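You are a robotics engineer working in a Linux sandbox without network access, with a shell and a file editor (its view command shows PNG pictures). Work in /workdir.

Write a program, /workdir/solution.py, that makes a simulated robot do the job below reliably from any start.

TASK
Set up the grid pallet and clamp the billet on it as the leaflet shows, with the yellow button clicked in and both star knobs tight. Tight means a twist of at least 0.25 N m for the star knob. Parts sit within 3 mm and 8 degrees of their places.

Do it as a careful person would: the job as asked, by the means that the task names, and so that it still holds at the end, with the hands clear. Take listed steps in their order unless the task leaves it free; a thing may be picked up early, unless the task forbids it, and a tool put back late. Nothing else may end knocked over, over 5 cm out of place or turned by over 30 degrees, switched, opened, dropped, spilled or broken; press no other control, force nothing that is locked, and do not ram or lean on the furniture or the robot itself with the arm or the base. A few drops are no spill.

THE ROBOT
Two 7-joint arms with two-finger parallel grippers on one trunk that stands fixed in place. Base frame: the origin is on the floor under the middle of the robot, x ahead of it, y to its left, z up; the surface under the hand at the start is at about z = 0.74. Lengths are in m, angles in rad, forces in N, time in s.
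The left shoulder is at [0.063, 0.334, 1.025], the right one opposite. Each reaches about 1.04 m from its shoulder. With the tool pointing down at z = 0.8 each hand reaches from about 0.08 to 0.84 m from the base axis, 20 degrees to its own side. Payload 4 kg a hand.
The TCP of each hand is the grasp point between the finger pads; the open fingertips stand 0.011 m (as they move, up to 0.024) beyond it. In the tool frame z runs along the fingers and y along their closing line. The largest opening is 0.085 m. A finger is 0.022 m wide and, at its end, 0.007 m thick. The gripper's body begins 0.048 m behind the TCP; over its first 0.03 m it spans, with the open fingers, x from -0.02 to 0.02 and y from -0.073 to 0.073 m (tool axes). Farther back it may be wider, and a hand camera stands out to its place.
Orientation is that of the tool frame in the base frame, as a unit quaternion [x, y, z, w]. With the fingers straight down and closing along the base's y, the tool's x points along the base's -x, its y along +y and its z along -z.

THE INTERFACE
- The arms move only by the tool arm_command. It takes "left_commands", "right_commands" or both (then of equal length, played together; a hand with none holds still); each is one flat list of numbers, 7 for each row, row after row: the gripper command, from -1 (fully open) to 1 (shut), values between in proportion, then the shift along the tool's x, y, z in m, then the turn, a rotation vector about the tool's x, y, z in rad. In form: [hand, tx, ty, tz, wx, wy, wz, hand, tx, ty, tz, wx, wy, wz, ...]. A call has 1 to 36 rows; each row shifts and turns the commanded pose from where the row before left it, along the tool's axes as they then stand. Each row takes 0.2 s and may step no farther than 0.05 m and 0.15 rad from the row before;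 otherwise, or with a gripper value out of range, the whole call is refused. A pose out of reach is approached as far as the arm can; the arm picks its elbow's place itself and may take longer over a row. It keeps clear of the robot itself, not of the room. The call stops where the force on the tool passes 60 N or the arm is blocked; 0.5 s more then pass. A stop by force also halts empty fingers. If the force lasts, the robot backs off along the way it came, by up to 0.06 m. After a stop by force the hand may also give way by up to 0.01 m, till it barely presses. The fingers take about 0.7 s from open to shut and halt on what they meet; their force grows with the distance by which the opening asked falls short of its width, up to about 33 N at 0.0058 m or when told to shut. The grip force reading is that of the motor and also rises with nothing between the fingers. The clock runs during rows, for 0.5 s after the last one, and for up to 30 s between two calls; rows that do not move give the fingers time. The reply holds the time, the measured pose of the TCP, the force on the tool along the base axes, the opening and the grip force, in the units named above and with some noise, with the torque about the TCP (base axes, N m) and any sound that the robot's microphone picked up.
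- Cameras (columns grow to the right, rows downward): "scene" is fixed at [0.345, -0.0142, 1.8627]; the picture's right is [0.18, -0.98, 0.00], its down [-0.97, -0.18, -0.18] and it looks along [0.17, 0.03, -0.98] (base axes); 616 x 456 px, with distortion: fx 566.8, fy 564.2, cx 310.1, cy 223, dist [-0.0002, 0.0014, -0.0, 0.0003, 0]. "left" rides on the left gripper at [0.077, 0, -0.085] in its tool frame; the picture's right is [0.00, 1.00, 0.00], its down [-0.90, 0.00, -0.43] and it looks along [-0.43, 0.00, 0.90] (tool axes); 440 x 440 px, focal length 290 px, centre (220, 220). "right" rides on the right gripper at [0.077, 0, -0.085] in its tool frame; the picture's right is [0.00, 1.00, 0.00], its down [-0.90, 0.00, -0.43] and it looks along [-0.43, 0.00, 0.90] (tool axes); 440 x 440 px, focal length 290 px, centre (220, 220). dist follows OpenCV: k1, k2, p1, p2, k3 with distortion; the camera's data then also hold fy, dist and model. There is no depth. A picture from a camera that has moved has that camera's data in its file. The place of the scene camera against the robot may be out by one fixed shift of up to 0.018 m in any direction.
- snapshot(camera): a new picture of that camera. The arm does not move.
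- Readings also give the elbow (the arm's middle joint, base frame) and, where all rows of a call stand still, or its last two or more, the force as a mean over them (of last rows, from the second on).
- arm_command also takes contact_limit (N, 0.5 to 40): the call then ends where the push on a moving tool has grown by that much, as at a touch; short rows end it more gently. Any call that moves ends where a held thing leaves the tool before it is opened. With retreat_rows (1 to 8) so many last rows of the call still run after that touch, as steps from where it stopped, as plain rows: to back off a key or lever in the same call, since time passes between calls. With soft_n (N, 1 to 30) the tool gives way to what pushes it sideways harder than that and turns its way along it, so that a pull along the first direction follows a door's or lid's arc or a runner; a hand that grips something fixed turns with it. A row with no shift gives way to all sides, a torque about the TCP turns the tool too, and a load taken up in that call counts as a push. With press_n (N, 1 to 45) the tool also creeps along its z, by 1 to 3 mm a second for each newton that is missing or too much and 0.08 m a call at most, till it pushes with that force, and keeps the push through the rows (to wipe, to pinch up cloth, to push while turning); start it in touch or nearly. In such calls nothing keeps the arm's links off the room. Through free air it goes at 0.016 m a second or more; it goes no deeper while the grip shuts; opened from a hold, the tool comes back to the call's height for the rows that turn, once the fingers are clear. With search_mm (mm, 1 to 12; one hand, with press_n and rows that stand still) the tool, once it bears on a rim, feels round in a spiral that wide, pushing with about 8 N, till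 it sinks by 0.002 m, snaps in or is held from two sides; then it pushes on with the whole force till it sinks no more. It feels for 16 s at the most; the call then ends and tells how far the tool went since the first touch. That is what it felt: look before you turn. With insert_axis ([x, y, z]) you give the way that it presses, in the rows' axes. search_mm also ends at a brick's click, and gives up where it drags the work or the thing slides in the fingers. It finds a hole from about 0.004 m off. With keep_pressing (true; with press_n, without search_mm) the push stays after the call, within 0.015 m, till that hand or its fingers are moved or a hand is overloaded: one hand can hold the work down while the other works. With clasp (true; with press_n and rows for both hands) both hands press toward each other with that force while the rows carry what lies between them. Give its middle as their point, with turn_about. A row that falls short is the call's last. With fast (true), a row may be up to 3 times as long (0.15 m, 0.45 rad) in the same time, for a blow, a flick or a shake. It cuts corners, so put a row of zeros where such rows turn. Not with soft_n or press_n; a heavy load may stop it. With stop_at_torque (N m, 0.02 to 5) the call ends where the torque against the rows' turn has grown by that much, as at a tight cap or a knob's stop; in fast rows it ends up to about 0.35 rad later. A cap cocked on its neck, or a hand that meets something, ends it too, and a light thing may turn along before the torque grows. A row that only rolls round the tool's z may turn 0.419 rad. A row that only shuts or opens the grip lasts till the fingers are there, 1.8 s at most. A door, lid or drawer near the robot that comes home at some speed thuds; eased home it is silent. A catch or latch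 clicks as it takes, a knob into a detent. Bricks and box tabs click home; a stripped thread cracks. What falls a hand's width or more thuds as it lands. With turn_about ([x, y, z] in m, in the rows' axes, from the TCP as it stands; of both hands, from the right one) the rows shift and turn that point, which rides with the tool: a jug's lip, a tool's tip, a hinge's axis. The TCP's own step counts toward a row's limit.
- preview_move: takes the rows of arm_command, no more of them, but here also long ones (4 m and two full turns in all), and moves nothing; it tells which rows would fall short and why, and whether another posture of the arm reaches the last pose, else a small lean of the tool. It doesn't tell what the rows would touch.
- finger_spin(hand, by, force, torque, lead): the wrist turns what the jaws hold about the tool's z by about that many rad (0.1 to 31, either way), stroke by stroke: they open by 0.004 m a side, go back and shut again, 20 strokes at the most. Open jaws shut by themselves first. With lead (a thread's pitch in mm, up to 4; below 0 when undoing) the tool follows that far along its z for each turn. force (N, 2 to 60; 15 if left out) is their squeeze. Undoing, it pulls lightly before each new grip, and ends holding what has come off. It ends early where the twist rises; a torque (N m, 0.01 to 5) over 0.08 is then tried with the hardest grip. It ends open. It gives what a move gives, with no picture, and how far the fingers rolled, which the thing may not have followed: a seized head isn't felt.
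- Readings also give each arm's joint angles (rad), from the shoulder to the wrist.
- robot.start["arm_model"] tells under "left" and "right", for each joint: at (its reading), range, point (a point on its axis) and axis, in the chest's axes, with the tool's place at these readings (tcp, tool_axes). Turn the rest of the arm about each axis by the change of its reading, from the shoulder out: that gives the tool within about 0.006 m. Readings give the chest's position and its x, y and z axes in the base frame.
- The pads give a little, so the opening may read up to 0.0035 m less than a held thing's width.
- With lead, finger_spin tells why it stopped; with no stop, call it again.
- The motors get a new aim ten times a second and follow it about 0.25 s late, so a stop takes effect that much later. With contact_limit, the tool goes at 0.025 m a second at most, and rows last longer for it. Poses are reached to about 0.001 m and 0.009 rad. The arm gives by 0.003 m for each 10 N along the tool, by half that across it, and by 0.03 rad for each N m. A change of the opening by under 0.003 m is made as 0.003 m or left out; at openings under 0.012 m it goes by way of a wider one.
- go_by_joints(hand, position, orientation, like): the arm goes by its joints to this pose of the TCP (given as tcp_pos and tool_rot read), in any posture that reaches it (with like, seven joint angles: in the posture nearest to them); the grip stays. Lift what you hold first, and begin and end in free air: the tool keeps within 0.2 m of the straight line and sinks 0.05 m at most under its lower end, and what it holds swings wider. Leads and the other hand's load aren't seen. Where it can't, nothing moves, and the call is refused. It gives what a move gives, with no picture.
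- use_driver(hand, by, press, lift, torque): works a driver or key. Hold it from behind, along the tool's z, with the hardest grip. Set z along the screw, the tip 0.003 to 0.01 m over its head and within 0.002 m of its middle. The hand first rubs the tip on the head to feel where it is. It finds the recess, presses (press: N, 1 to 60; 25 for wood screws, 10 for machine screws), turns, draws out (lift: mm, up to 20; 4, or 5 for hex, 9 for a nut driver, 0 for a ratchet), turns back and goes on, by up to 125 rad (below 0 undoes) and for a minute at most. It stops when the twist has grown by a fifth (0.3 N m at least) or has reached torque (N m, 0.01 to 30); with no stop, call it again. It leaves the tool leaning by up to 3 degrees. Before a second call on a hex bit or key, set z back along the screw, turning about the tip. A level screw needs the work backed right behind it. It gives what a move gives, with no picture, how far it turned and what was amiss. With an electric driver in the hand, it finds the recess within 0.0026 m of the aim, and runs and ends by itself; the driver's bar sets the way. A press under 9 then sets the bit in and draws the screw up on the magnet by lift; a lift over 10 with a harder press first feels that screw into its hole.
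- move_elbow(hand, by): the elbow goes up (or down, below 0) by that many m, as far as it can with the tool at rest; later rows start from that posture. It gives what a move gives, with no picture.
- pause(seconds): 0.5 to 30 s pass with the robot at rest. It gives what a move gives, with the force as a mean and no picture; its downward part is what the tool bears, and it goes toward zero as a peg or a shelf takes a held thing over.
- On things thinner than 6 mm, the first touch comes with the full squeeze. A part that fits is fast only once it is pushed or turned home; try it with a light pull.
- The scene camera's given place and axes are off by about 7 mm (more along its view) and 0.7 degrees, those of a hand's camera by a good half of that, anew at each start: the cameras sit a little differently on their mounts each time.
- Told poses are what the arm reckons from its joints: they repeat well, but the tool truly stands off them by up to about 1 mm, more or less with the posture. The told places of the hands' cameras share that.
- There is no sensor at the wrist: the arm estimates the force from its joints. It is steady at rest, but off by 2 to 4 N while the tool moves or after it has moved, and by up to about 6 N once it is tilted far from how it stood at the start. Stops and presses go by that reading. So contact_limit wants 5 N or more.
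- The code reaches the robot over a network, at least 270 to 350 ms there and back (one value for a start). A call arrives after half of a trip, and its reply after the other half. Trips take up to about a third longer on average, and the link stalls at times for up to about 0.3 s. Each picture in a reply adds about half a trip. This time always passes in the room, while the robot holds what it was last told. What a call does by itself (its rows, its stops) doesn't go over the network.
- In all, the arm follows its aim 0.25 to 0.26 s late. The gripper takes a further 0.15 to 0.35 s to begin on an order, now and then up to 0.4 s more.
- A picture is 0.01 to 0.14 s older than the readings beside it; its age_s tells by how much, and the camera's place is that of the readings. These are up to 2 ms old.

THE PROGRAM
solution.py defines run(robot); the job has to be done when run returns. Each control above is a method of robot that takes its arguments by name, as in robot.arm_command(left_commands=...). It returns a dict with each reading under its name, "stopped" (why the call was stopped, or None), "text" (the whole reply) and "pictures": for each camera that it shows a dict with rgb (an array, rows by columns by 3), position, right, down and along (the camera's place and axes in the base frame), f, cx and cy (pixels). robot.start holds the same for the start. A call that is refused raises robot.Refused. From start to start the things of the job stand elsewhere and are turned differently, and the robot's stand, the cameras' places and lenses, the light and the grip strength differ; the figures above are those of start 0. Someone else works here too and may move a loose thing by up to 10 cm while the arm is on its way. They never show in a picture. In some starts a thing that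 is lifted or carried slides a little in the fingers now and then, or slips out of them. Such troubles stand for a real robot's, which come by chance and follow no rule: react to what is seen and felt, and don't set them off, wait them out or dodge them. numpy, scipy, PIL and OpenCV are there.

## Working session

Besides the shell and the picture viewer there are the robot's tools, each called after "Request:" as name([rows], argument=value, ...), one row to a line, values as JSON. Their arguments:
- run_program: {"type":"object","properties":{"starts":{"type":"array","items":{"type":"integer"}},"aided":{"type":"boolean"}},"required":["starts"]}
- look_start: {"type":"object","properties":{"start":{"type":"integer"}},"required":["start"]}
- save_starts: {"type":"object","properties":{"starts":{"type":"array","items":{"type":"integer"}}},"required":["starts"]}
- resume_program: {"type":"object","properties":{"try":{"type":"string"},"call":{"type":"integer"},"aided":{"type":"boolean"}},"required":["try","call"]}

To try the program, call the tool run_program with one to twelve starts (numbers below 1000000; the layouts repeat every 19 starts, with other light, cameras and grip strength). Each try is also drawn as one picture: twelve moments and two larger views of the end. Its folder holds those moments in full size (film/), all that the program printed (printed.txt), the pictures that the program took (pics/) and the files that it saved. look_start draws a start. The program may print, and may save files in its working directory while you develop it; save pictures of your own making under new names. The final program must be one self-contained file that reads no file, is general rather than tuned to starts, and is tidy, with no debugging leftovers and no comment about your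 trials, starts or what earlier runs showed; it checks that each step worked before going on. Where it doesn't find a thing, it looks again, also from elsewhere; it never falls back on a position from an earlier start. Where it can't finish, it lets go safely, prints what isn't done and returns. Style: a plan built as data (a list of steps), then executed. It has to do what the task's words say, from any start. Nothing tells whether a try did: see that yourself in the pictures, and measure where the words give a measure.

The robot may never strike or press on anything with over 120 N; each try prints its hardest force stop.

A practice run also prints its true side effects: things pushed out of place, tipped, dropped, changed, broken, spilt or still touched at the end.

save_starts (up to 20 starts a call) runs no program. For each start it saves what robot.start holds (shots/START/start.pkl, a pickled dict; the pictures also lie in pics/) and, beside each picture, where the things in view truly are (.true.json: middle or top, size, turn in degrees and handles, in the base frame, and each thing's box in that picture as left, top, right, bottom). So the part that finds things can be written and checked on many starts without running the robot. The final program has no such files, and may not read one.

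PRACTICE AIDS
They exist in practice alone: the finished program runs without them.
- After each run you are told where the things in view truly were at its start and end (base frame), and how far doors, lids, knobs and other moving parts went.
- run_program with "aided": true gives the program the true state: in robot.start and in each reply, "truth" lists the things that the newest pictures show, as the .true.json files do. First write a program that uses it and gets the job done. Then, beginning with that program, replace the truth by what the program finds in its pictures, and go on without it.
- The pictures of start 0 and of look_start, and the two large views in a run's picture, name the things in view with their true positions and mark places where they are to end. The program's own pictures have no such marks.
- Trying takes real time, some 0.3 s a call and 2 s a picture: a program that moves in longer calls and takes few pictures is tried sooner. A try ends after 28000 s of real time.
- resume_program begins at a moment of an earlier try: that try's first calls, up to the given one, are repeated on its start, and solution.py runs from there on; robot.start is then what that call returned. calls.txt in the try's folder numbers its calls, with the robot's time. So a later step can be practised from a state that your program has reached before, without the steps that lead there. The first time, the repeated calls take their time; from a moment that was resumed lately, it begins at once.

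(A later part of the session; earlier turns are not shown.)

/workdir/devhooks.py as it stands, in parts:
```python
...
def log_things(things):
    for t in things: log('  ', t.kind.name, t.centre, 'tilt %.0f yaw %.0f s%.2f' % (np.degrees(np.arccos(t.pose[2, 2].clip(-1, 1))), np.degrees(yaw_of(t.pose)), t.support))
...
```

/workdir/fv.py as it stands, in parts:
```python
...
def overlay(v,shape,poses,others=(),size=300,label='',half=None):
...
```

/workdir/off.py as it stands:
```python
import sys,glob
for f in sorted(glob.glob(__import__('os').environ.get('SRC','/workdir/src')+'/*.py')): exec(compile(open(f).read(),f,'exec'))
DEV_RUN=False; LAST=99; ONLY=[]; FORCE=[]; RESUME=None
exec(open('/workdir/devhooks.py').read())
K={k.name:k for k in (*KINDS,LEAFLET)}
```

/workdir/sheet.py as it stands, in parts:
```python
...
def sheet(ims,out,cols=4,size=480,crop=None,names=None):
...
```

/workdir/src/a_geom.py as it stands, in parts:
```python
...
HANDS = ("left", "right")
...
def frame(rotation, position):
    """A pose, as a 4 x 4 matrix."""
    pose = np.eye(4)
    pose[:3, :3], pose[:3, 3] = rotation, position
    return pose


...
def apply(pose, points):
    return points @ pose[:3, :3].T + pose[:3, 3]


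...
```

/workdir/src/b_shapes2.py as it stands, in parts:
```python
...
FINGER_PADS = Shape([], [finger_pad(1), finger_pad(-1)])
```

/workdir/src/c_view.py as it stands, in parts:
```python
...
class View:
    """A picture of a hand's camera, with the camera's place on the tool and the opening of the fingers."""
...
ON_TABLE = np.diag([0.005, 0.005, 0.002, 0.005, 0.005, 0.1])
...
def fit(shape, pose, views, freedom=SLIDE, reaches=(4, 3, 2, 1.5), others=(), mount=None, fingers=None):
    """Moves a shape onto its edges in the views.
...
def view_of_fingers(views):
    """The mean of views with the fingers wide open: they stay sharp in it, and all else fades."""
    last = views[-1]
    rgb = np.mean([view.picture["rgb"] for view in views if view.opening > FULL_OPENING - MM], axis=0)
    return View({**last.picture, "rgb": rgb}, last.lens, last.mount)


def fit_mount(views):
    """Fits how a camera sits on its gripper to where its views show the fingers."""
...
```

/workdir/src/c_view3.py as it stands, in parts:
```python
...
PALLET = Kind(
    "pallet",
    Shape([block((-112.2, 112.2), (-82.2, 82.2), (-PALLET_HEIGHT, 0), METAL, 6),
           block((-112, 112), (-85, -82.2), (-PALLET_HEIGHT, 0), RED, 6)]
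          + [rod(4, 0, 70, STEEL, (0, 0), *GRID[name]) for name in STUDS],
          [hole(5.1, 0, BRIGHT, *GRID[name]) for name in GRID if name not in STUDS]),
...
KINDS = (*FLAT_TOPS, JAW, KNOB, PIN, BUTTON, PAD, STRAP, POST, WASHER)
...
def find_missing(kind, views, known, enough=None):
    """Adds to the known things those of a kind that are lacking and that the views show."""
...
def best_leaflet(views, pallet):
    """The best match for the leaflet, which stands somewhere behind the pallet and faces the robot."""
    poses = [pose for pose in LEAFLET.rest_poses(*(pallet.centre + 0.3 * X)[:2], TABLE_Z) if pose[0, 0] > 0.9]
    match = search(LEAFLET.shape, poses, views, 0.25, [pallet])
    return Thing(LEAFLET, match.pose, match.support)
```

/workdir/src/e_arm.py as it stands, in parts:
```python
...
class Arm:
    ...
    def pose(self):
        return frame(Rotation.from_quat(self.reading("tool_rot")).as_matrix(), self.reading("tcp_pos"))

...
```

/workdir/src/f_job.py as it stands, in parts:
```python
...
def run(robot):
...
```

Request:
run_program(starts=[20001,20021,20041,20061,20081,20101,20121,20141,20161,20181,20201,20221])

```text
start 20001: the program ran to its end; ended at 1459 s after 530 calls; force stops 0; side effects: none; picture: runs/034_start20001/film.png
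truly, at the start (base frame, m): grid pallet middle [0.561, -0.052, 0.788], turned -95.0 degrees; rest pad middle [0.684, 0.072, 0.751], turned -32.0 degrees; rest pad middle [0.558, 0.272, 0.751], turned -178.0 degrees; rest pad middle [0.361, 0.04, 0.751], turned -135.0 degrees; rest pad middle [0.566, 0.107, 0.751], turned 38.0 degrees; stop pin middle [0.587, -0.23, 0.76], turned 162.0 degrees; stop pin middle [0.708, -0.458, 0.76], turned 178.0 degrees; stop pin middle [0.722, -0.3, 0.76], turned -77.0 degrees; heel post middle [0.675, 0.183, 0.764], turned 94.0 degrees; heel post middle [0.559, 0.231, 0.764], turned 167.0 degrees; aluminium billet middle [0.404, -0.238, 0.752], turned -152.0 degrees; side jaw middle [0.475, -0.438, 0.755], turned -111.0 degrees; strap clamp middle [0.384, 0.173, 0.747], turned 62.0 degrees; thick washer middle [0.711, 0.114, 0.744], turned 79.0 degrees; strap clamp middle [0.5, 0.283, 0.747], turned 96.0 degrees; thick washer middle [0.621, 0.299, 0.744], turned 113.0 degrees
truly, at the end (base frame, m): grid pallet middle [0.562, -0.052, 0.788], turned -95.0 degrees; stop pin middle [0.591, -0.085, 0.775], turned -153.0 degrees; stop pin middle [0.595, -0.026, 0.775], turned 162.0 degrees; stop pin middle [0.539, 0.01, 0.775], turned -112.0 degrees; heel post middle [0.571, 0.037, 0.777], turned -148.0 degrees; aluminium billet middle [0.556, -0.051, 0.789], turned -95.0 degrees; side jaw middle [0.51, -0.047, 0.773], turned -95.0 degrees; strap clamp middle [0.558, -0.117, 0.808], turned -96.0 degrees; thick washer middle [0.557, -0.111, 0.819], turned -36.0 degrees; strap clamp middle [0.569, 0.012, 0.808], turned 85.0 degrees; thick washer middle [0.568, 0.008, 0.819], turned 67.0 degrees; star knob middle [0.558, -0.112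, 0.835], turned -138.0 degrees; star knob middle [0.568, 0.007, 0.835], turned 116.0 degrees; data button middle [0.615, -0.147, 0.767], turned -70.0 degrees; jaw holder middle [0.41, -0.365, 0.751], turned -77.0 degrees; pin holder middle [0.62, -0.35, 0.751], turned -90.0 degrees
mount the rest pad on E3: the rest pad slipped out of the fingers
mount the button on G5: the button isn't where it was

start 20021: the program ran to its end; ended at 1502 s after 531 calls; force stops 0; side effects: none; picture: runs/034_start20021/film.png
truly, at the start (base frame, m): grid pallet middle [0.586, -0.162, 0.788], turned -85.0 degrees; rest pad middle [0.465, 0.143, 0.751], turned 104.0 degrees; rest pad middle [0.365, 0.017, 0.751], turned -128.0 degrees; rest pad middle [0.345, -0.019, 0.751], turned 82.0 degrees; rest pad middle [0.704, 0.301, 0.751], turned 161.0 degrees; stop pin middle [0.328, -0.323, 0.76], turned -149.0 degrees; stop pin middle [0.695, -0.517, 0.76], turned -70.0 degrees; stop pin middle [0.659, -0.539, 0.76], turned -8.0 degrees; heel post middle [0.678, 0.012, 0.764], turned -93.0 degrees; heel post middle [0.646, 0.275, 0.764], turned 170.0 degrees; aluminium billet middle [0.401, -0.099, 0.752], turned 82.0 degrees; side jaw middle [0.373, -0.238, 0.755], turned 54.0 degrees; strap clamp middle [0.508, 0.07, 0.747], turned -124.0 degrees; thick washer middle [0.693, 0.275, 0.744], turned -52.0 degrees; strap clamp middle [0.4, 0.267, 0.747], turned 64.0 degrees; thick washer middle [0.402, 0.016, 0.744], turned 123.0 degrees
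truly, at the end (base frame, m): grid pallet middle [0.586, -0.162, 0.788], turned -85.0 degrees; stop pin middle [0.621, -0.188, 0.775], turned -142.0 degrees; stop pin middle [0.615, -0.129, 0.775], turned -132.0 degrees; stop pin middle [0.552, -0.104, 0.775], turned -91.0 degrees; heel post middle [0.596, -0.252, 0.777], turned -73.0 degrees; heel post middle [0.58, -0.072, 0.777], turned 104.0 degrees; aluminium billet middle [0.581, -0.161, 0.789], turned 95.0 degrees; side jaw middle [0.534, -0.167, 0.773], turned -85.0 degrees; strap clamp middle [0.583, -0.097, 0.808], turned 95.0 degrees; thick washer middle [0.593, -0.222, 0.819], turned -146.0 degrees; strap clamp middle [0.594, -0.224, 0.808], turned -85.0 degrees; thick washer middle [0.583, -0.102, 0.819], turned -136.0 degrees; star knob middle [0.593, -0.221, 0.835], turned -56.0 degrees; star knob middle [0.583, -0.102, 0.835], turned -53.0 degrees; data button middle [0.656, -0.246, 0.767], turned 60.0 degrees; jaw holder middle [0.43, -0.43, 0.751], turned -90.0 degrees
mount the button on G5: the grip on the button failed

start 20041: the program ran to its end; ended at 1564 s after 552 calls; force stops 0; side effects: none; picture: runs/034_start20041/film.png
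truly, at the start (base frame, m): grid pallet middle [0.648, -0.155, 0.788], turned -84.0 degrees; rest pad middle [0.506, 0.027, 0.751], turned -120.0 degrees; rest pad middle [0.684, 0.079, 0.763], turned 22.0 degrees; rest pad middle [0.671, 0.285, 0.751], turned -98.0 degrees; rest pad middle [0.548, 0.009, 0.751], turned -106.0 degrees; stop pin middle [0.401, -0.172, 0.76], turned 60.0 degrees; stop pin middle [0.459, -0.207, 0.76], turned -4.0 degrees; stop pin middle [0.774, -0.274, 0.76], turned -131.0 degrees; heel post middle [0.438, 0.272, 0.764], turned 157.0 degrees; heel post middle [0.67, 0.234, 0.764], turned 62.0 degrees; aluminium billet middle [0.47, -0.083, 0.752], turned 93.0 degrees; side jaw middle [0.736, -0.545, 0.755], turned -139.0 degrees; strap clamp middle [0.447, 0.082, 0.747], turned 62.0 degrees; thick washer middle [0.771, 0.089, 0.744], turned -77.0 degrees; strap clamp middle [0.479, 0.201, 0.747], turned 32.0 degrees; thick washer middle [0.823, 0.13, 0.744], turned -128.0 degrees
truly, at the end (base frame, m): grid pallet middle [0.648, -0.155, 0.788], turned -84.0 degrees; stop pin middle [0.677, -0.122, 0.775], turned 86.0 degrees; stop pin middle [0.613, -0.098, 0.775], turned -3.0 degrees; stop pin middle [0.683, -0.182, 0.775], turned -105.0 degrees; heel post middle [0.659, -0.245, 0.777], turned 162.0 degrees; heel post middle [0.64, -0.065, 0.777], turned 22.0 degrees; aluminium billet middle [0.643, -0.155, 0.789], turned 96.0 degrees; side jaw middle [0.596, -0.161, 0.773], turned -83.0 degrees; strap clamp middle [0.644, -0.091, 0.808], turned 96.0 degrees; thick washer middle [0.643, -0.094, 0.819], turned -1.0 degrees; strap clamp middle [0.657, -0.218, 0.808], turned -84.0 degrees; thick washer middle [0.656, -0.214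, 0.819], turned -161.0 degrees; star knob middle [0.643, -0.095, 0.835], turned 131.0 degrees; star knob middle [0.656, -0.214, 0.835], turned 179.0 degrees; data button middle [0.719, -0.238, 0.767], turned -107.0 degrees; jaw holder middle [0.48, -0.43, 0.751], turned -90.0 degrees
mount the rest pad on C3: the rest pad isn't where it was
mount the rest pad on E2: the rest pad lies otherwise than it seemed

start 20061: the program ran to its end; ended at 1538 s after 557 calls; force stops 0; side effects: none; picture: runs/034_start20061/film.png
truly, at the start (base frame, m): grid pallet middle [0.545, -0.136, 0.788], turned -92.0 degrees; rest pad middle [0.414, 0.078, 0.751], turned -98.0 degrees; rest pad middle [0.63, 0.013, 0.751], turned 54.0 degrees; rest pad middle [0.671, 0.137, 0.751], turned -128.0 degrees; rest pad middle [0.502, 0.113, 0.751], turned -14.0 degrees; stop pin middle [0.398, -0.33, 0.76], turned -84.0 degrees; stop pin middle [0.538, -0.498, 0.76], turned 112.0 degrees; stop pin middle [0.69, -0.417, 0.76], turned 77.0 degrees; heel post middle [0.387, 0.243, 0.764], turned -43.0 degrees; heel post middle [0.426, 0.203, 0.764], turned 139.0 degrees; aluminium billet middle [0.386, -0.037, 0.752], turned -69.0 degrees; side jaw middle [0.299, -0.548, 0.755], turned 171.0 degrees; strap clamp middle [0.452, 0.107, 0.747], turned -71.0 degrees; thick washer middle [0.347, 0.191, 0.744], turned 63.0 degrees; strap clamp middle [0.34, 0.078, 0.747], turned 9.0 degrees; thick washer middle [0.393, 0.132, 0.744], turned 3.0 degrees
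truly, at the end (base frame, m): grid pallet middle [0.545, -0.136, 0.788], turned -92.0 degrees; rest pad middle [0.547, -0.105, 0.765], turned -171.0 degrees; rest pad middle [0.517, -0.105, 0.765], turned 4.0 degrees; stop pin middle [0.575, -0.167, 0.775], turned 32.0 degrees; stop pin middle [0.519, -0.075, 0.775], turned 77.0 degrees; stop pin middle [0.577, -0.107, 0.775], turned 87.0 degrees; heel post middle [0.55, -0.046, 0.777], turned 132.0 degrees; aluminium billet middle [0.539, -0.137, 0.789], turned 88.0 degrees; side jaw middle [0.493, -0.134, 0.773], turned -92.0 degrees; strap clamp middle [0.544, -0.199, 0.808], turned -92.0 degrees; thick washer middle [0.544, -0.196, 0.819], turned 53.0 degrees; strap clamp middle [0.549, -0.071, 0.808], turned 88.0 degrees; thick washer middle [0.548, -0.076, 0.819], turned 73.0 degrees; star knob middle [0.544, -0.196, 0.835], turned -123.0 degrees; star knob middle [0.548, -0.076, 0.835], turned 177.0 degrees; jaw holder middle [0.351, -0.452, 0.751], turned -81.0 degrees
mount the rest pad on E2: the rest pad slipped out of the fingers
mount the heel post on A3: the heel post met something on its way down
mount the heel post on A3: the heel post lies otherwise than it seemed

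start 20081: the program ran to its end; ended at 1270 s after 560 calls; force stops 0; side effects: none; picture: runs/034_start20081/film.png
truly, at the start (base frame, m): grid pallet middle [0.671, -0.089, 0.788], turned 74.0 degrees; rest pad middle [0.763, 0.31, 0.751], turned 172.0 degrees; rest pad middle [0.761, 0.069, 0.751], turned 73.0 degrees; rest pad middle [0.395, 0.08, 0.751], turned -87.0 degrees; rest pad middle [0.517, 0.197, 0.751], turned 53.0 degrees; stop pin middle [0.747, -0.38, 0.76], turned 45.0 degrees; stop pin middle [0.584, -0.439, 0.76], turned -169.0 degrees; stop pin middle [0.734, -0.262, 0.76], turned 61.0 degrees; heel post middle [0.558, 0.335, 0.764], turned -76.0 degrees; heel post middle [0.755, 0.223, 0.764], turned 26.0 degrees; aluminium billet middle [0.496, -0.136, 0.752], turned 71.0 degrees; side jaw middle [0.477, -0.344, 0.755], turned 129.0 degrees; strap clamp middle [0.475, 0.071, 0.747], turned -37.0 degrees; thick washer middle [0.629, 0.353, 0.744], turned -82.0 degrees; strap clamp middle [0.494, 0.301, 0.747], turned 106.0 degrees; thick washer middle [0.813, 0.143, 0.744], turned 168.0 degrees
truly, at the end (base frame, m): grid pallet middle [0.671, -0.089, 0.788], turned 74.0 degrees; rest pad middle [0.763, 0.31, 0.751], turned 172.0 degrees; rest pad middle [0.678, -0.06, 0.766], turned 118.0 degrees; rest pad middle [0.661, -0.118, 0.766], turned -114.0 degrees; rest pad middle [0.517, 0.197, 0.751], turned 53.0 degrees; stop pin middle [0.584, -0.439, 0.76], turned -169.0 degrees; heel post middle [0.558, 0.335, 0.764], turned -76.0 degrees; heel post middle [0.755, 0.223, 0.764], turned 26.0 degrees; aluminium billet middle [0.496, -0.136, 0.752], turned 71.0 degrees; side jaw middle [0.477,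 -0.344, 0.755], turned 129.0 degrees; strap clamp middle [0.475, 0.071, 0.747], turned -37.0 degrees; thick washer middle [0.629, 0.353, 0.744], turned -82.0 degrees; strap clamp middle [0.494, 0.301, 0.747], turned 106.0 degrees; thick washer middle [0.813, 0.143, 0.744], turned 168.0 degrees; star knob middle [0.417, -0.308, 0.751], turned 170.0 degrees; star knob middle [0.401, -0.191, 0.751], turned -9.0 degrees
no rest pad is to be seen
not done: mount the rest pad on C2
not done: mount the rest pad on E2
not done: mount the stop pin on B2
not done: mount the stop pin on C4
not done: mount the stop pin on E4
not done: mount the heel post on A3
not done: mount the heel post on G3
not done: mount the button on G5
not done: click the button on G5
not done: inspect the pallet on the table
not done: mount the billet on the pads
not done: mount the side jaw on C1 and E1
not done: inspect the billet on the pads
not done: mount the strap clamp on B3
not done: mount the strap clamp on F3
not done: inspect the strap clamp on the studs
not done: mount the washer on B3
not done: mount the washer on F3
not done: inspect the washer on the studs
not done: mount the star knob on B3
not done: mount the star knob on F3
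not done: tighten the star knob on B3
not done: tighten the star knob on F3

start 20101: the program ran to its end; ended at 1386 s after 501 calls; force stops 0; side effects: none; picture: runs/034_start20101/film.png
truly, at the start (base frame, m): grid pallet middle [0.628, -0.03, 0.788], turned -90.0 degrees; rest pad middle [0.671, 0.128, 0.751], turned -112.0 degrees; rest pad middle [0.759, 0.256, 0.751], turned -71.0 degrees; rest pad middle [0.488, 0.293, 0.751], turned 117.0 degrees; rest pad middle [0.401, 0.11, 0.751], turned 148.0 degrees; stop pin middle [0.759, 0.055, 0.76], turned 74.0 degrees; stop pin middle [0.689, -0.182, 0.76], turned 141.0 degrees; stop pin middle [0.736, -0.343, 0.76], turned 134.0 degrees; heel post middle [0.508, 0.152, 0.764], turned 38.0 degrees; heel post middle [0.567, 0.289, 0.764], turned -178.0 degrees; aluminium billet middle [0.464, -0.102, 0.752], turned 120.0 degrees; side jaw middle [0.549, -0.308, 0.755], turned 117.0 degrees; strap clamp middle [0.767, 0.35, 0.747], turned -168.0 degrees; thick washer middle [0.431, 0.026, 0.744], turned -151.0 degrees; strap clamp middle [0.542, 0.286, 0.747], turned 118.0 degrees; thick washer middle [0.469, 0.218, 0.744], turned 81.0 degrees
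truly, at the end (base frame, m): grid pallet middle [0.629, -0.03, 0.788], turned -90.0 degrees; stop pin middle [0.66, -0.06, 0.775], turned 116.0 degrees; stop pin middle [0.66, 0.0, 0.775], turned 168.0 degrees; stop pin middle [0.6, 0.031, 0.775], turned 110.0 degrees; aluminium billet middle [0.623, -0.029, 0.789], turned 90.0 degrees; side jaw middle [0.577, -0.03, 0.773], turned -90.0 degrees; strap clamp middle [0.631, -0.093, 0.808], turned -90.0 degrees; thick washer middle [0.631, 0.03, 0.819], turned 159.0 degrees; strap clamp middle [0.631, 0.034, 0.808], turned 89.0 degrees; jaw holder middle [0.479, -0.33, 0.751], turned -89.0 degrees

start 20121: the program ran to its end; ended at 1491 s after 528 calls; force stops 0; side effects: none; picture: runs/034_start20121/film.png
truly, at the start (base frame, m): grid pallet middle [0.57, 0.009, 0.788], turned -105.0 degrees; rest pad middle [0.444, 0.309, 0.751], turned -152.0 degrees; rest pad middle [0.385, 0.203, 0.751], turned 70.0 degrees; rest pad middle [0.391, 0.249, 0.751], turned -21.0 degrees; rest pad middle [0.393, 0.394, 0.751], turned 76.0 degrees; stop pin middle [0.581, -0.217, 0.76], turned 178.0 degrees; stop pin middle [0.719, -0.412, 0.76], turned 161.0 degrees; stop pin middle [0.582, -0.419, 0.76], turned -60.0 degrees; heel post middle [0.463, 0.148, 0.749], turned 9.0 degrees; heel post middle [0.46, 0.418, 0.764], turned -143.0 degrees; aluminium billet middle [0.403, -0.045, 0.752], turned -93.0 degrees; side jaw middle [0.363, -0.151, 0.755], turned 7.0 degrees; strap clamp middle [0.661, 0.434, 0.747], turned 143.0 degrees; thick washer middle [0.381, 0.06, 0.744], turned 60.0 degrees; strap clamp middle [0.567, 0.435, 0.747], turned -175.0 degrees; thick washer middle [0.46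, 0.182, 0.744], turned 54.0 degrees
truly, at the end (base frame, m): grid pallet middle [0.57, 0.009, 0.788], turned -105.0 degrees; stop pin middle [0.593, -0.028, 0.775], turned -91.0 degrees; stop pin middle [0.557, 0.075, 0.775], turned -138.0 degrees; stop pin middle [0.608, 0.03, 0.775], turned -23.0 degrees; heel post middle [0.594, 0.096, 0.777], turned -168.0 degrees; aluminium billet middle [0.565, 0.012, 0.789], turned 76.0 degrees; side jaw middle [0.52, 0.023, 0.773], turned -105.0 degrees; strap clamp middle [0.588, 0.07, 0.808], turned 75.0 degrees; strap clamp middle [0.555, -0.052, 0.808], turned -105.0 degrees; star knob middle [0.586, 0.067, 0.835], turned -9.0 degrees; star knob middle [0.556, -0.049, 0.835], turned -131.0 degrees; data button middle [0.606, -0.094, 0.767], turned 70.0 degrees; jaw holder middle [0.43, -0.33, 0.751], turned -90.0 degrees; control desk middle [0.46, -0.87, 0.779], turned -96.0 degrees; pin holder middle [0.62, -0.3, 0.751], turned -90.0 degrees
mount the strap clamp on F3: the grip on the strap clamp failed

start 20141: the program ran to its end; ended at 1502 s after 530 calls; force stops 0; side effects: none; picture: runs/034_start20141/film.png
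truly, at the start (base frame, m): grid pallet middle [0.501, -0.069, 0.788], turned -90.0 degrees; rest pad middle [0.443, 0.26, 0.751], turned -37.0 degrees; rest pad middle [0.653, 0.031, 0.751], turned -68.0 degrees; rest pad middle [0.316, 0.142, 0.76], turned -56.0 degrees; rest pad middle [0.649, -0.075, 0.751], turned 167.0 degrees; stop pin middle [0.413, -0.247, 0.76], turned -63.0 degrees; stop pin middle [0.522, -0.26, 0.76], turned -161.0 degrees; stop pin middle [0.671, -0.383, 0.76], turned 1.0 degrees; heel post middle [0.356, 0.145, 0.764], turned -54.0 degrees; heel post middle [0.411, 0.175, 0.764], turned -59.0 degrees; aluminium billet middle [0.339, 0.032, 0.752], turned -99.0 degrees; side jaw middle [0.454, -0.407, 0.755], turned 92.0 degrees; strap clamp middle [0.65, 0.322, 0.747], turned -42.0 degrees; thick washer middle [0.309, 0.146, 0.744], turned -161.0 degrees; strap clamp middle [0.458, 0.107, 0.747], turned 179.0 degrees; thick washer middle [0.364, 0.204, 0.744], turned 46.0 degrees
truly, at the end (base frame, m): grid pallet middle [0.501, -0.069, 0.788], turned -90.0 degrees; stop pin middle [0.533, -0.098, 0.775], turned 22.0 degrees; stop pin middle [0.472, -0.008, 0.775], turned -63.0 degrees; stop pin middle [0.532, -0.039, 0.775], turned -32.0 degrees; heel post middle [0.502, -0.159, 0.777], turned 147.0 degrees; heel post middle [0.502, 0.021, 0.777], turned -17.0 degrees; aluminium billet middle [0.494, -0.068, 0.789], turned -90.0 degrees; side jaw middle [0.448, -0.069, 0.773], turned -90.0 degrees; strap clamp middle [0.503, -0.133, 0.808], turned -91.0 degrees; strap clamp middle [0.503, -0.005, 0.808], turned 90.0 degrees; thick washer middle [0.501, -0.008, 0.819], turned 146.0 degrees; star knob middle [0.502, -0.129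, 0.835], turned 5.0 degrees; star knob middle [0.502, -0.009, 0.835], turned -8.0 degrees; data button middle [0.562, -0.159, 0.767], turned 59.0 degrees; jaw holder middle [0.38, -0.38, 0.751], turned -90.0 degrees; pin holder middle [0.57, -0.35, 0.751], turned -90.0 degrees

start 20161: the program ran to its end; ended at 1852 s after 650 calls; force stops 0; side effects: none; picture: runs/034_start20161/film.png
truly, at the start (base frame, m): grid pallet middle [0.569, -0.073, 0.788], turned -92.0 degrees; rest pad middle [0.435, 0.15, 0.751], turned -173.0 degrees; rest pad middle [0.484, 0.243, 0.751], turned 73.0 degrees; rest pad middle [0.34, 0.082, 0.751], turned -16.0 degrees; rest pad middle [0.402, 0.014, 0.751], turned 65.0 degrees; stop pin middle [0.351, -0.256, 0.76], turned -126.0 degrees; stop pin middle [0.689, -0.292, 0.76], turned -16.0 degrees; stop pin middle [0.6, -0.229, 0.76], turned 38.0 degrees; heel post middle [0.485, 0.297, 0.764], turned 37.0 degrees; heel post middle [0.339, 0.039, 0.764], turned -36.0 degrees; aluminium billet middle [0.397, -0.109, 0.752], turned -159.0 degrees; side jaw middle [0.738, -0.397, 0.755], turned -22.0 degrees; strap clamp middle [0.515, 0.113, 0.747], turned 120.0 degrees; thick washer middle [0.739, 0.208, 0.744], turned -58.0 degrees; strap clamp middle [0.811, 0.153, 0.747], turned 53.0 degrees; thick washer middle [0.543, 0.384, 0.744], turned -60.0 degrees
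truly, at the end (base frame, m): grid pallet middle [0.569, -0.073, 0.788], turned -92.0 degrees; stop pin middle [0.602, -0.045, 0.775], turned -9.0 degrees; stop pin middle [0.542, -0.011, 0.775], turned -33.0 degrees; stop pin middle [0.599, -0.105, 0.775], turned 121.0 degrees; aluminium billet middle [0.563, -0.074, 0.789], turned 88.0 degrees; side jaw middle [0.516, -0.071, 0.773], turned -92.0 degrees; strap clamp middle [0.572, -0.008, 0.808], turned 88.0 degrees; thick washer middle [0.568, -0.133, 0.819], turned -110.0 degrees; strap clamp middle [0.567, -0.136, 0.808], turned -93.0 degrees; thick washer middle [0.573, -0.013, 0.819], turned -53.0 degrees; star knob middle [0.568, -0.133, 0.835], turned -62.0 degrees; star knob middle [0.572, -0.013, 0.835], turned 1.0 degrees; data button middle [0.627, -0.165, 0.767], turned -76.0 degrees; jaw holder middle [0.43, -0.38, 0.751], turned -90.0 degrees; pin holder middle [0.62, -0.35, 0.751], turned -90.0 degrees
mount the rest pad on E2: the rest pad isn't where it was
mount the rest pad on E2: the rest pad isn't where it was
mount the stop pin on B2: the stop pin slipped out of the fingers
mount the strap clamp on B3: the strap clamp slipped out of the fingers

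start 20181: the program ran to its end; ended at 1496 s after 529 calls; force stops 0; side effects: none; picture: runs/034_start20181/film.png
truly, at the start (base frame, m): grid pallet middle [0.5, -0.064, 0.788], turned 151.0 degrees; rest pad middle [0.76, 0.148, 0.754], turned 64.0 degrees; rest pad middle [0.336, 0.371, 0.751], turned 63.0 degrees; rest pad middle [0.251, 0.306, 0.751], turned 55.0 degrees; rest pad middle [0.346, 0.324, 0.751], turned -164.0 degrees; stop pin middle [0.626, -0.403, 0.76], turned -38.0 degrees; stop pin middle [0.511, -0.234, 0.76], turned 75.0 degrees; stop pin middle [0.355, -0.292, 0.76], turned 19.0 degrees; heel post middle [0.357, 0.221, 0.764], turned -94.0 degrees; heel post middle [0.381, 0.137, 0.764], turned -112.0 degrees; aluminium billet middle [0.29, -0.035, 0.752], turned 116.0 degrees; side jaw middle [0.362, -0.527, 0.755], turned -164.0 degrees; strap clamp middle [0.754, 0.212, 0.747], turned -5.0 degrees; thick washer middle [0.605, 0.172, 0.744], turned -73.0 degrees; strap clamp middle [0.595, 0.338, 0.747], turned 65.0 degrees; thick washer middle [0.378, 0.382, 0.744], turned 172.0 degrees
truly, at the end (base frame, m): grid pallet middle [0.5, -0.064, 0.788], turned 151.0 degrees; rest pad middle [0.488, -0.025, 0.765], turned -113.0 degrees; stop pin middle [0.567, -0.068, 0.775], turned 50.0 degrees; stop pin middle [0.511, -0.106, 0.775], turned 55.0 degrees; stop pin middle [0.458, -0.078, 0.775], turned -157.0 degrees; heel post middle [0.42, -0.022, 0.778], turned 51.0 degrees; heel post middle [0.578, -0.109, 0.777], turned 169.0 degrees; aluminium billet middle [0.504, -0.06, 0.789], turned 151.0 degrees; side jaw middle [0.526, -0.019, 0.773], turned 151.0 degrees; strap clamp middle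 [0.444, -0.035, 0.808], turned 151.0 degrees; thick washer middle [0.552, -0.095, 0.819], turned 139.0 degrees; strap clamp middle [0.556, -0.098, 0.808], turned -29.0 degrees; thick washer middle [0.447, -0.037, 0.819], turned -167.0 degrees; star knob middle [0.447, -0.036, 0.835], turned 162.0 degrees; star knob middle [0.552, -0.094, 0.835], turned -59.0 degrees; data button middle [0.392, -0.075, 0.768], turned -141.0 degrees

start 20201: the program ran to its end; ended at 1447 s after 516 calls; force stops 0; side effects: none; picture: runs/034_start20201/film.png
truly, at the start (base frame, m): grid pallet middle [0.663, -0.22, 0.788], turned 114.0 degrees; rest pad middle [0.61, 0.001, 0.751], turned 138.0 degrees; rest pad middle [0.584, 0.269, 0.751], turned -102.0 degrees; rest pad middle [0.503, -0.136, 0.751], turned 145.0 degrees; rest pad middle [0.577, 0.132, 0.751], turned 154.0 degrees; stop pin middle [0.548, -0.573, 0.76], turned -68.0 degrees; stop pin middle [0.691, -0.573, 0.76], turned 108.0 degrees; stop pin middle [0.432, -0.38, 0.76], turned 67.0 degrees; heel post middle [0.736, 0.217, 0.764], turned 33.0 degrees; heel post middle [0.41, -0.063, 0.764], turned 61.0 degrees; aluminium billet middle [0.479, -0.296, 0.752], turned 83.0 degrees; side jaw middle [0.595, -0.466, 0.756], turned 92.0 degrees; strap clamp middle [0.47, -0.017, 0.747], turned 175.0 degrees; thick washer middle [0.46, 0.047, 0.744], turned -103.0 degrees; strap clamp middle [0.403, -0.205, 0.747], turned 73.0 degrees; thick washer middle [0.725, -0.045, 0.744], turned -42.0 degrees
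truly, at the end (base frame, m): grid pallet middle [0.663, -0.22, 0.788], turned 114.0 degrees; rest pad middle [0.676, -0.18, 0.765], turned -167.0 degrees; rest pad middle [0.649, -0.193, 0.765], turned 89.0 degrees; stop pin middle [0.646, -0.26, 0.775], turned 137.0 degrees; stop pin middle [0.621, -0.206, 0.775], turned -180.0 degrees; heel post middle [0.625, -0.138, 0.778], turned 65.0 degrees; heel post middle [0.698, -0.302, 0.778], turned -54.0 degrees; aluminium billet middle [0.668, -0.218, 0.789], turned -66.0 degrees; side jaw middle [0.71, -0.198, 0.773], turned 114.0 degrees; strap clamp middle [0.688, -0.279, 0.808], turned -66.0 degrees; strap clamp middle [0.635, -0.163, 0.808], turned 115.0 degrees; thick washer middle [0.636, -0.166, 0.819], turned -79.0 degrees; star knob middle [0.686, -0.275, 0.835], turned 65.0 degrees; star knob middle [0.637, -0.166, 0.835], turned -60.0 degrees; data button middle [0.57, -0.163, 0.767], turned -167.0 degrees; jaw holder middle [0.528, -0.488, 0.751], turned -105.0 degrees
mount the side jaw on C1 and E1: the side jaw lies otherwise than it seemed

start 20221: the program ran to its end; ended at 1440 s after 511 calls; force stops 0; side effects: none; picture: runs/034_start20221/film.png
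truly, at the start (base frame, m): grid pallet middle [0.463, -0.078, 0.788], turned 95.0 degrees; rest pad middle [0.605, 0.048, 0.751], turned 153.0 degrees; rest pad middle [0.241, 0.107, 0.751], turned 83.0 degrees; rest pad middle [0.367, 0.219, 0.751], turned 6.0 degrees; rest pad middle [0.357, 0.164, 0.751], turned 164.0 degrees; stop pin middle [0.266, -0.266, 0.76], turned -122.0 degrees; stop pin middle [0.279, -0.307, 0.76], turned 171.0 degrees; stop pin middle [0.359, -0.524, 0.76], turned -34.0 degrees; heel post middle [0.37, 0.317, 0.764], turned 35.0 degrees; heel post middle [0.631, 0.092, 0.749], turned -171.0 degrees; aluminium billet middle [0.298, -0.035, 0.752], turned -1.0 degrees; side jaw middle [0.323, -0.403, 0.759], turned -98.0 degrees; strap clamp middle [0.395, 0.1, 0.747], turned -136.0 degrees; thick washer middle [0.268, 0.149, 0.744], turned 123.0 degrees; strap clamp middle [0.641, 0.143, 0.747], turned 10.0 degrees; thick washer middle [0.32, 0.049, 0.744], turned 45.0 degrees
truly, at the end (base frame, m): grid pallet middle [0.463, -0.078, 0.788], turned 95.0 degrees; stop pin middle [0.434, -0.111, 0.775], turned 22.0 degrees; stop pin middle [0.428, -0.051, 0.775], turned -23.0 degrees; stop pin middle [0.497, -0.136, 0.775], turned -39.0 degrees; heel post middle [0.47, -0.168, 0.777], turned 27.0 degrees; heel post middle [0.453, 0.011, 0.778], turned -126.0 degrees; aluminium billet middle [0.469, -0.078, 0.789], turned -85.0 degrees; side jaw middle [0.514, -0.073, 0.773], turned 95.0 degrees; strap clamp middle [0.468, -0.141, 0.808], turned -85.0 degrees; thick washer middle [0.457, -0.019, 0.819], turned 108.0 degrees; strap clamp middle [0.456, -0.014, 0.808], turned 95.0 degrees; thick washer middle [0.467, -0.139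, 0.819], turned 30.0 degrees; star knob middle [0.456, -0.019, 0.835], turned 160.0 degrees; star knob middle [0.467, -0.138, 0.835], turned 166.0 degrees; data button middle [0.394, 0.006, 0.767], turned -130.0 degrees; pin holder middle [0.52, -0.4, 0.751], turned -90.0 degrees
mount the button on G5: the button isn't where it was
```

```bash
cd /workdir; ls runs/034_start20081; ls runs/034_start20081/pics | head -40; ls runs/034_start20081/pics | wc -l; cat mv.py; cat sheet.py
```

```text
calls.txt
film
film.png
pics
printed.txt
solution.py
000_left.json
000_left.png
000_right.json
000_right.png
000_scene.json
000_scene.png
004_right.json
004_right.png
006_right.json
006_right.png
009_right.json
009_right.png
012_right.json
012_right.png
016_right.json
016_right.png
019_right.json
019_right.png
026_left.json
026_left.png
028_left.json
028_left.png
031_left.json
031_left.png
033_left.json
033_left.png
036_left.json
036_left.png
038_left.json
038_left.png
044_right.json
044_right.png
046_right.json
046_right.png
049_right.json
049_right.png
055_left.json
055_left.png
057_left.json
057_left.png
446
"""mv.py run i i i run i i [half=px] -> v/a.png"""
from fv import *
ims=[]
for a in sys.argv[1:]:
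    if '_' in a: R=Run(a)
    else: ims.append(Image.fromarray(R.view(int(a)).rgb))
sheet(ims,'v/a.png',int(os.environ.get('N',4)),int(os.environ.get('SZ',380)))
import pickle,sys,numpy as np
from PIL import Image, ImageDraw
def sheet(ims,out,cols=4,size=480,crop=None,names=None):
    rows=(len(ims)+cols-1)//cols
    S=Image.new('RGB',(size*cols,size*rows))
    for i,a in enumerate(ims):
        im=Image.fromarray(a) if isinstance(a,np.ndarray) else a
        if crop: im=im.crop(crop)
        im=im.resize((size,int(size*im.size[1]/im.size[0])),Image.LANCZOS)
        ImageDraw.Draw(im).text((3,3),str(i)+' '+(names[i] if names else ''),fill=(255,255,0))
        S.paste(im,((i%cols)*size,(i//cols)*size))
    S.save(out)
```

View /workdir/runs/034_start20101/film.png

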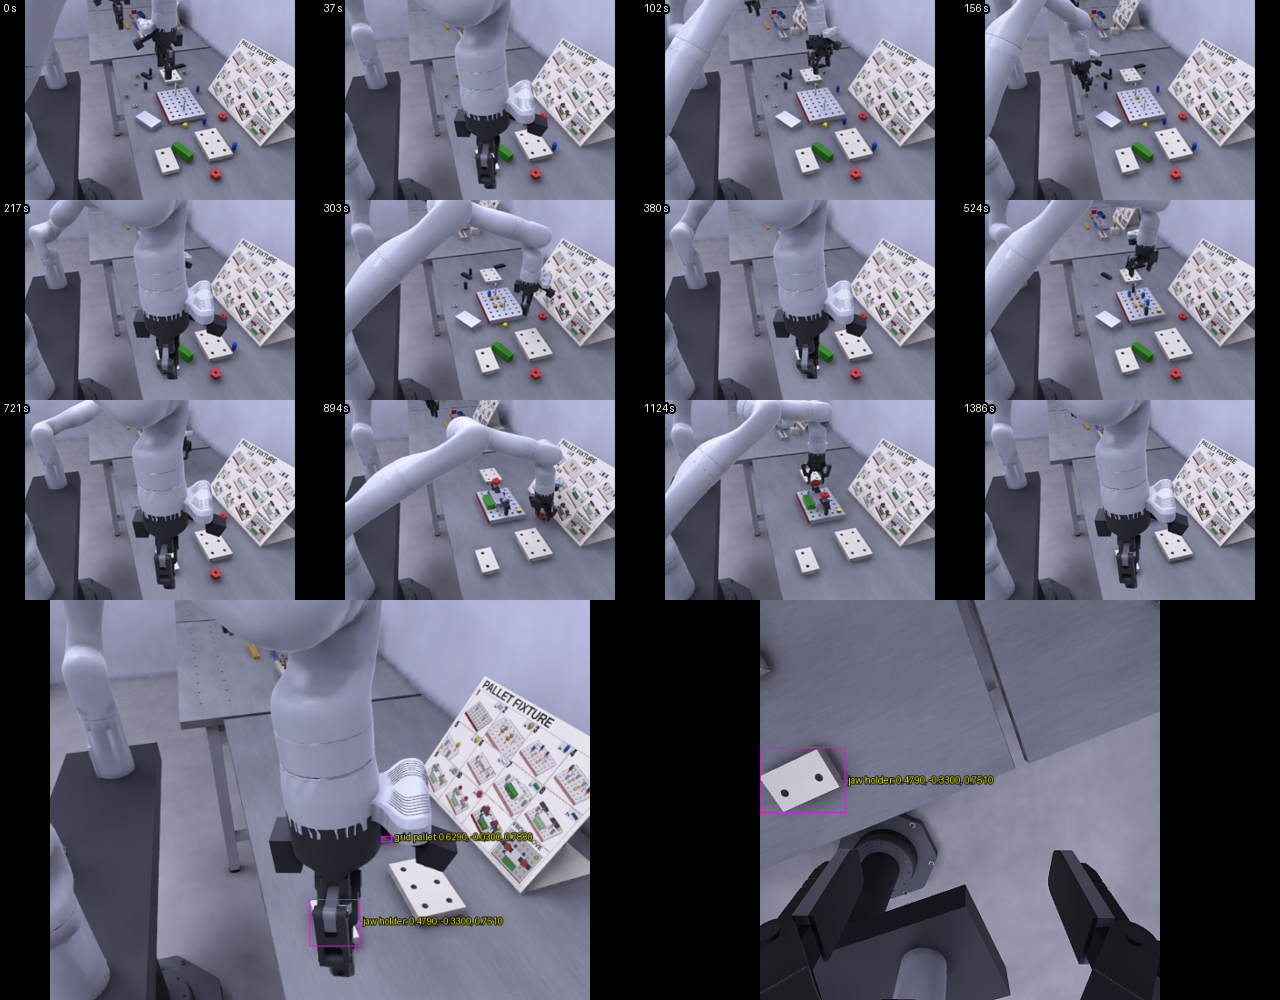

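```bash
cd /workdir; cat > ps.py <<'E'
"""ps.py run from to [cols] [size]"""
import sys,glob,os
from sheet import *
fs=[f for f in sorted(glob.glob('runs/%s/pics/*.png'%sys.argv[1]),key=lambda f:int(os.path.basename(f).split('_')[0])) if not os.path.basename(f).startswith('000')]
fs=fs[int(sys.argv[2]):int(sys.argv[3]) or None]
sheet([Image.open(f).convert('RGB') for f in fs],os.environ.get('O','v/a.png'),int(sys.argv[4]),int(sys.argv[5]),names=[os.path.basename(f) for f in fs])
E
python3 ps.py 034_start20081 6 24 6 270; O=v/b.png python3 ps.py 034_start20101 -3 0 3 400; head -c 1500 runs/034_start20081/calls.txt
```

```text
1 1.6 s move_elbow
2 7.4 s arm_command
3 7.7 s snapshot
4 10.3 s arm_command
5 10.6 s snapshot
6 13.1 s arm_command
7 13.4 s snapshot
8 14.7 s move_elbow
9 17.1 s arm_command
10 17.4 s snapshot
11 19.0 s move_elbow
12 21.5 s arm_command
13 21.8 s snapshot
14 24.3 s arm_command
15 24.6 s snapshot
16 26.4 s move_elbow
17 30.5 s arm_command
18 32.9 s move_elbow
19 38.7 s arm_command
20 39.0 s snapshot
21 41.4 s arm_command
22 41.7 s snapshot
23 44.1 s arm_command
24 44.4 s snapshot
25 47.0 s arm_command
26 47.2 s snapshot
27 49.6 s arm_command
28 49.9 s snapshot
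29 52.3 s arm_command
30 52.6 s snapshot
31 67.6 s arm_command
32 68.8 s move_elbow
33 73.2 s arm_command
34 73.5 s snapshot
35 77.1 s arm_command
36 77.4 s snapshot
37 81.0 s arm_command
38 81.3 s snapshot
39 113.3 s move_elbow
40 117.4 s arm_command
41 121.2 s arm_command
42 121.5 s snapshot
43 125.1 s arm_command
44 125.4 s snapshot
45 127.8 s move_elbow
46 131.2 s arm_command
47 131.5 s snapshot
48 134.7 s move_elbow
49 138.9 s arm_command
50 143.4 s arm_command
51 143.7 s snapshot
52 145.2 s arm_command
53 145.6 s snapshot
54 147.2 s arm_command
55 147.5 s snapshot
56 152.1 s arm_command
57 152.4 s snapshot
58 156.0 s arm_command
59 156.3 s snapshot
60 159.9 s arm_command
61 160.2 s snapshot
62 162.5 s move_elbow
63 166.1 s arm_command
64 170.0 s arm_command
65 170.3 s snapshot
66 173.9 s arm_command
67 174.2 s snapshot
68 177.8 s arm_command
69 178.1 s snapshot
70 180.6 s move_elbow
71 185.6 s arm_command
72 185.9 
```

Request:
save_starts(starts=[20081])

```text
shots/20081: start.pkl, pics/000_scene.true.json, pics/000_right.true.json, pics/000_left.true.json
```

View /workdir/v/a.png

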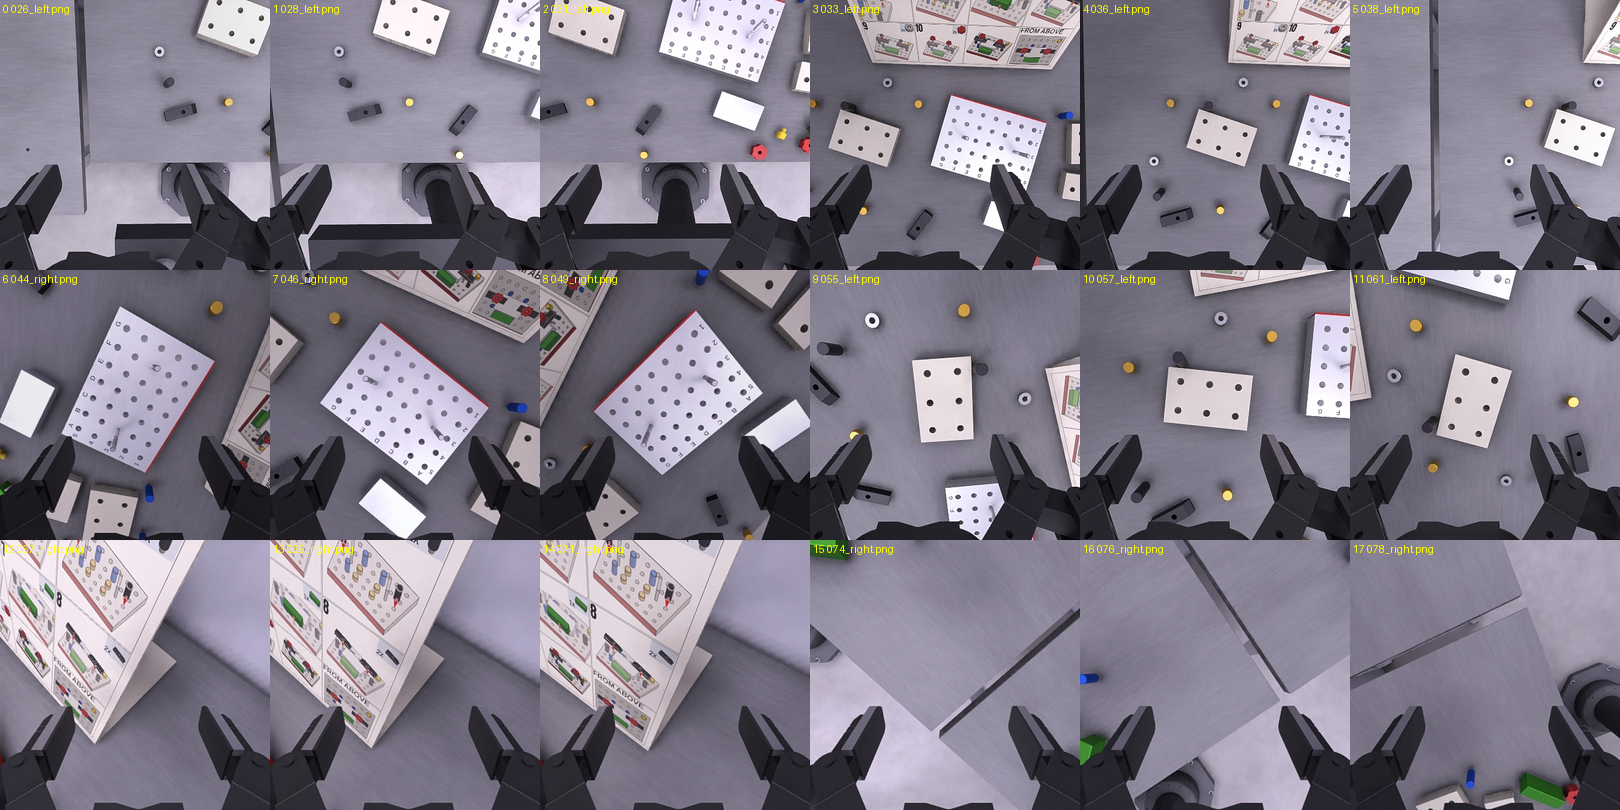

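View /workdir/v/b.png

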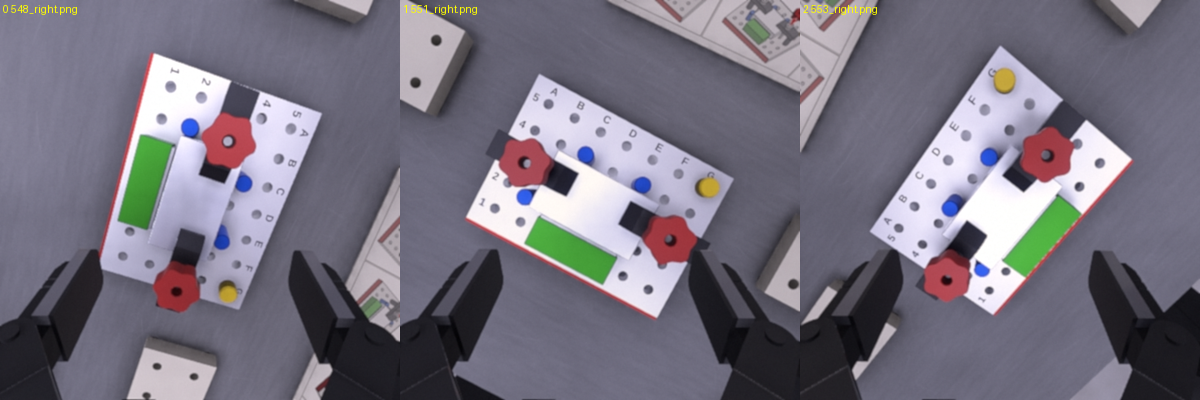

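```bash
cd /workdir; export OMP_NUM_THREADS=1 OPENBLAS_NUM_THREADS=1; cat > rp.py <<'E'
from fv import *
import off,time
def load(run):
    st=pickle.load(open('shots/%s/start.pkl'%run.split('start')[-1],'rb'))
    fs=[f for f in sorted(glob.glob('runs/%s/pics/*.png'%run),key=lambda f:int(os.path.basename(f).split('_')[0])) if not os.path.basename(f).startswith('000')]
    lens={h:apply(inv(frame(Rotation.from_quat(st[h+'_tool_rot']).as_matrix(),st[h+'_tcp_pos'])),np.array(st['pictures'][h]['position'])) for h in HANDS}
    mounts={h:np.zeros(6) for h in HANDS}
    def view(i,opening=0.0851):
        f=fs[i]; j=json.load(open(f[:-3]+'json')); j['rgb']=np.array(Image.open(f).convert('RGB')); h=f[:-4].split('_')[-1]
        v=View(j,lens[h],mounts[h],opening); v.rgb=j['rgb']; v.index=i; v.hand=h; return v
    return view,mounts,lens
if __name__=='__main__':
    view,M,lens=load('034_start20081'); print(lens)
    views=[view(i) for i in range(12)]
    for h in HANDS: fit_mount([v for v in views if v.hand==h]); print(h,M[h]*1000)
    known=[]; find_missing(PALLET,views,known); known.append(best_leaflet(views,known[0])); log_things(known)
    views+=[view(i) for i in range(12,15)]
    ims=[]
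    for h in HANDS:
        own=[v for v in views if v.hand==h]
        fv_=view_of_fingers(own); fv_.rgb=fv_.picture['rgb'].astype(np.uint8)
        ims.append(overlay(fv_,FINGER_PADS,[fv_.tool],size=700,half=220))
        m=fit(PALLET.shape,known[0].pose,own,ON_TABLE,(6,4,3,2,1.5),mount=M[h],fingers=view_of_fingers(own)); known[0].pose=m.pose
        print(h,M[h]*1000,m.support,m.pose[:3,3])
    sheet(ims,'v/a.png',2,700)
    for k in KINDS: find_missing(k,views,known)
    log_things(known)
E
python3 rp.py
```

```text
{'left': array([ 0.077,  0.   , -0.084]), 'right': array([ 0.076, -0.   , -0.084])}
left [ -1.91    1.897   6.937   0.48   38.8   -51.383]
right [-0.728 -0.765 -0.964 -5.021 -1.351  2.143]
   pallet [ 0.672 -0.091  0.787] tilt 0 yaw 74 s0.58
   leaflet [ 0.936 -0.024  0.881] tilt 0 yaw -3 s0.57
left [  0.584   0.314   6.852 -22.691  26.929 -27.935] 0.44302511117579046 [ 0.662 -0.091  0.756]
right [-0.542 -0.947 -0.93  -7.66  -2.928  2.188] 0.9088188413889572 [ 0.67  -0.09   0.765]
   pallet [ 0.672 -0.09   0.787] tilt 0 yaw 74 s0.58
   leaflet [ 0.936 -0.024  0.881] tilt 0 yaw -3 s0.57
   big rack [ 0.67 -0.35  0.75] tilt 0 yaw 90 s0.94
   small rack [ 0.567 -0.315  0.75 ] tilt 0 yaw 81 s0.94
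   billet [ 0.497 -0.136  0.751] tilt 0 yaw 71 s0.79
   side jaw [ 0.477 -0.345  0.754] tilt 78 yaw 129 s0.76
   star knob [ 0.418 -0.309  0.751] tilt 0 yaw 50 s0.80
   star knob [ 0.401 -0.191  0.75 ] tilt 0 yaw -7 s0.55
   stop pin [ 0.584 -0.439  0.76 ] tilt 0 yaw -1 s0.83
   stop pin [ 0.735 -0.262  0.76 ] tilt 0 yaw 2 s0.83
   stop pin [ 0.748 -0.38   0.76 ] tilt 0 yaw -1 s0.78
   button [ 0.444 -0.246  0.75 ] tilt 90 yaw 162 s0.55
   rest pad [0.762 0.068 0.751] tilt 0 yaw -1 s0.52
```

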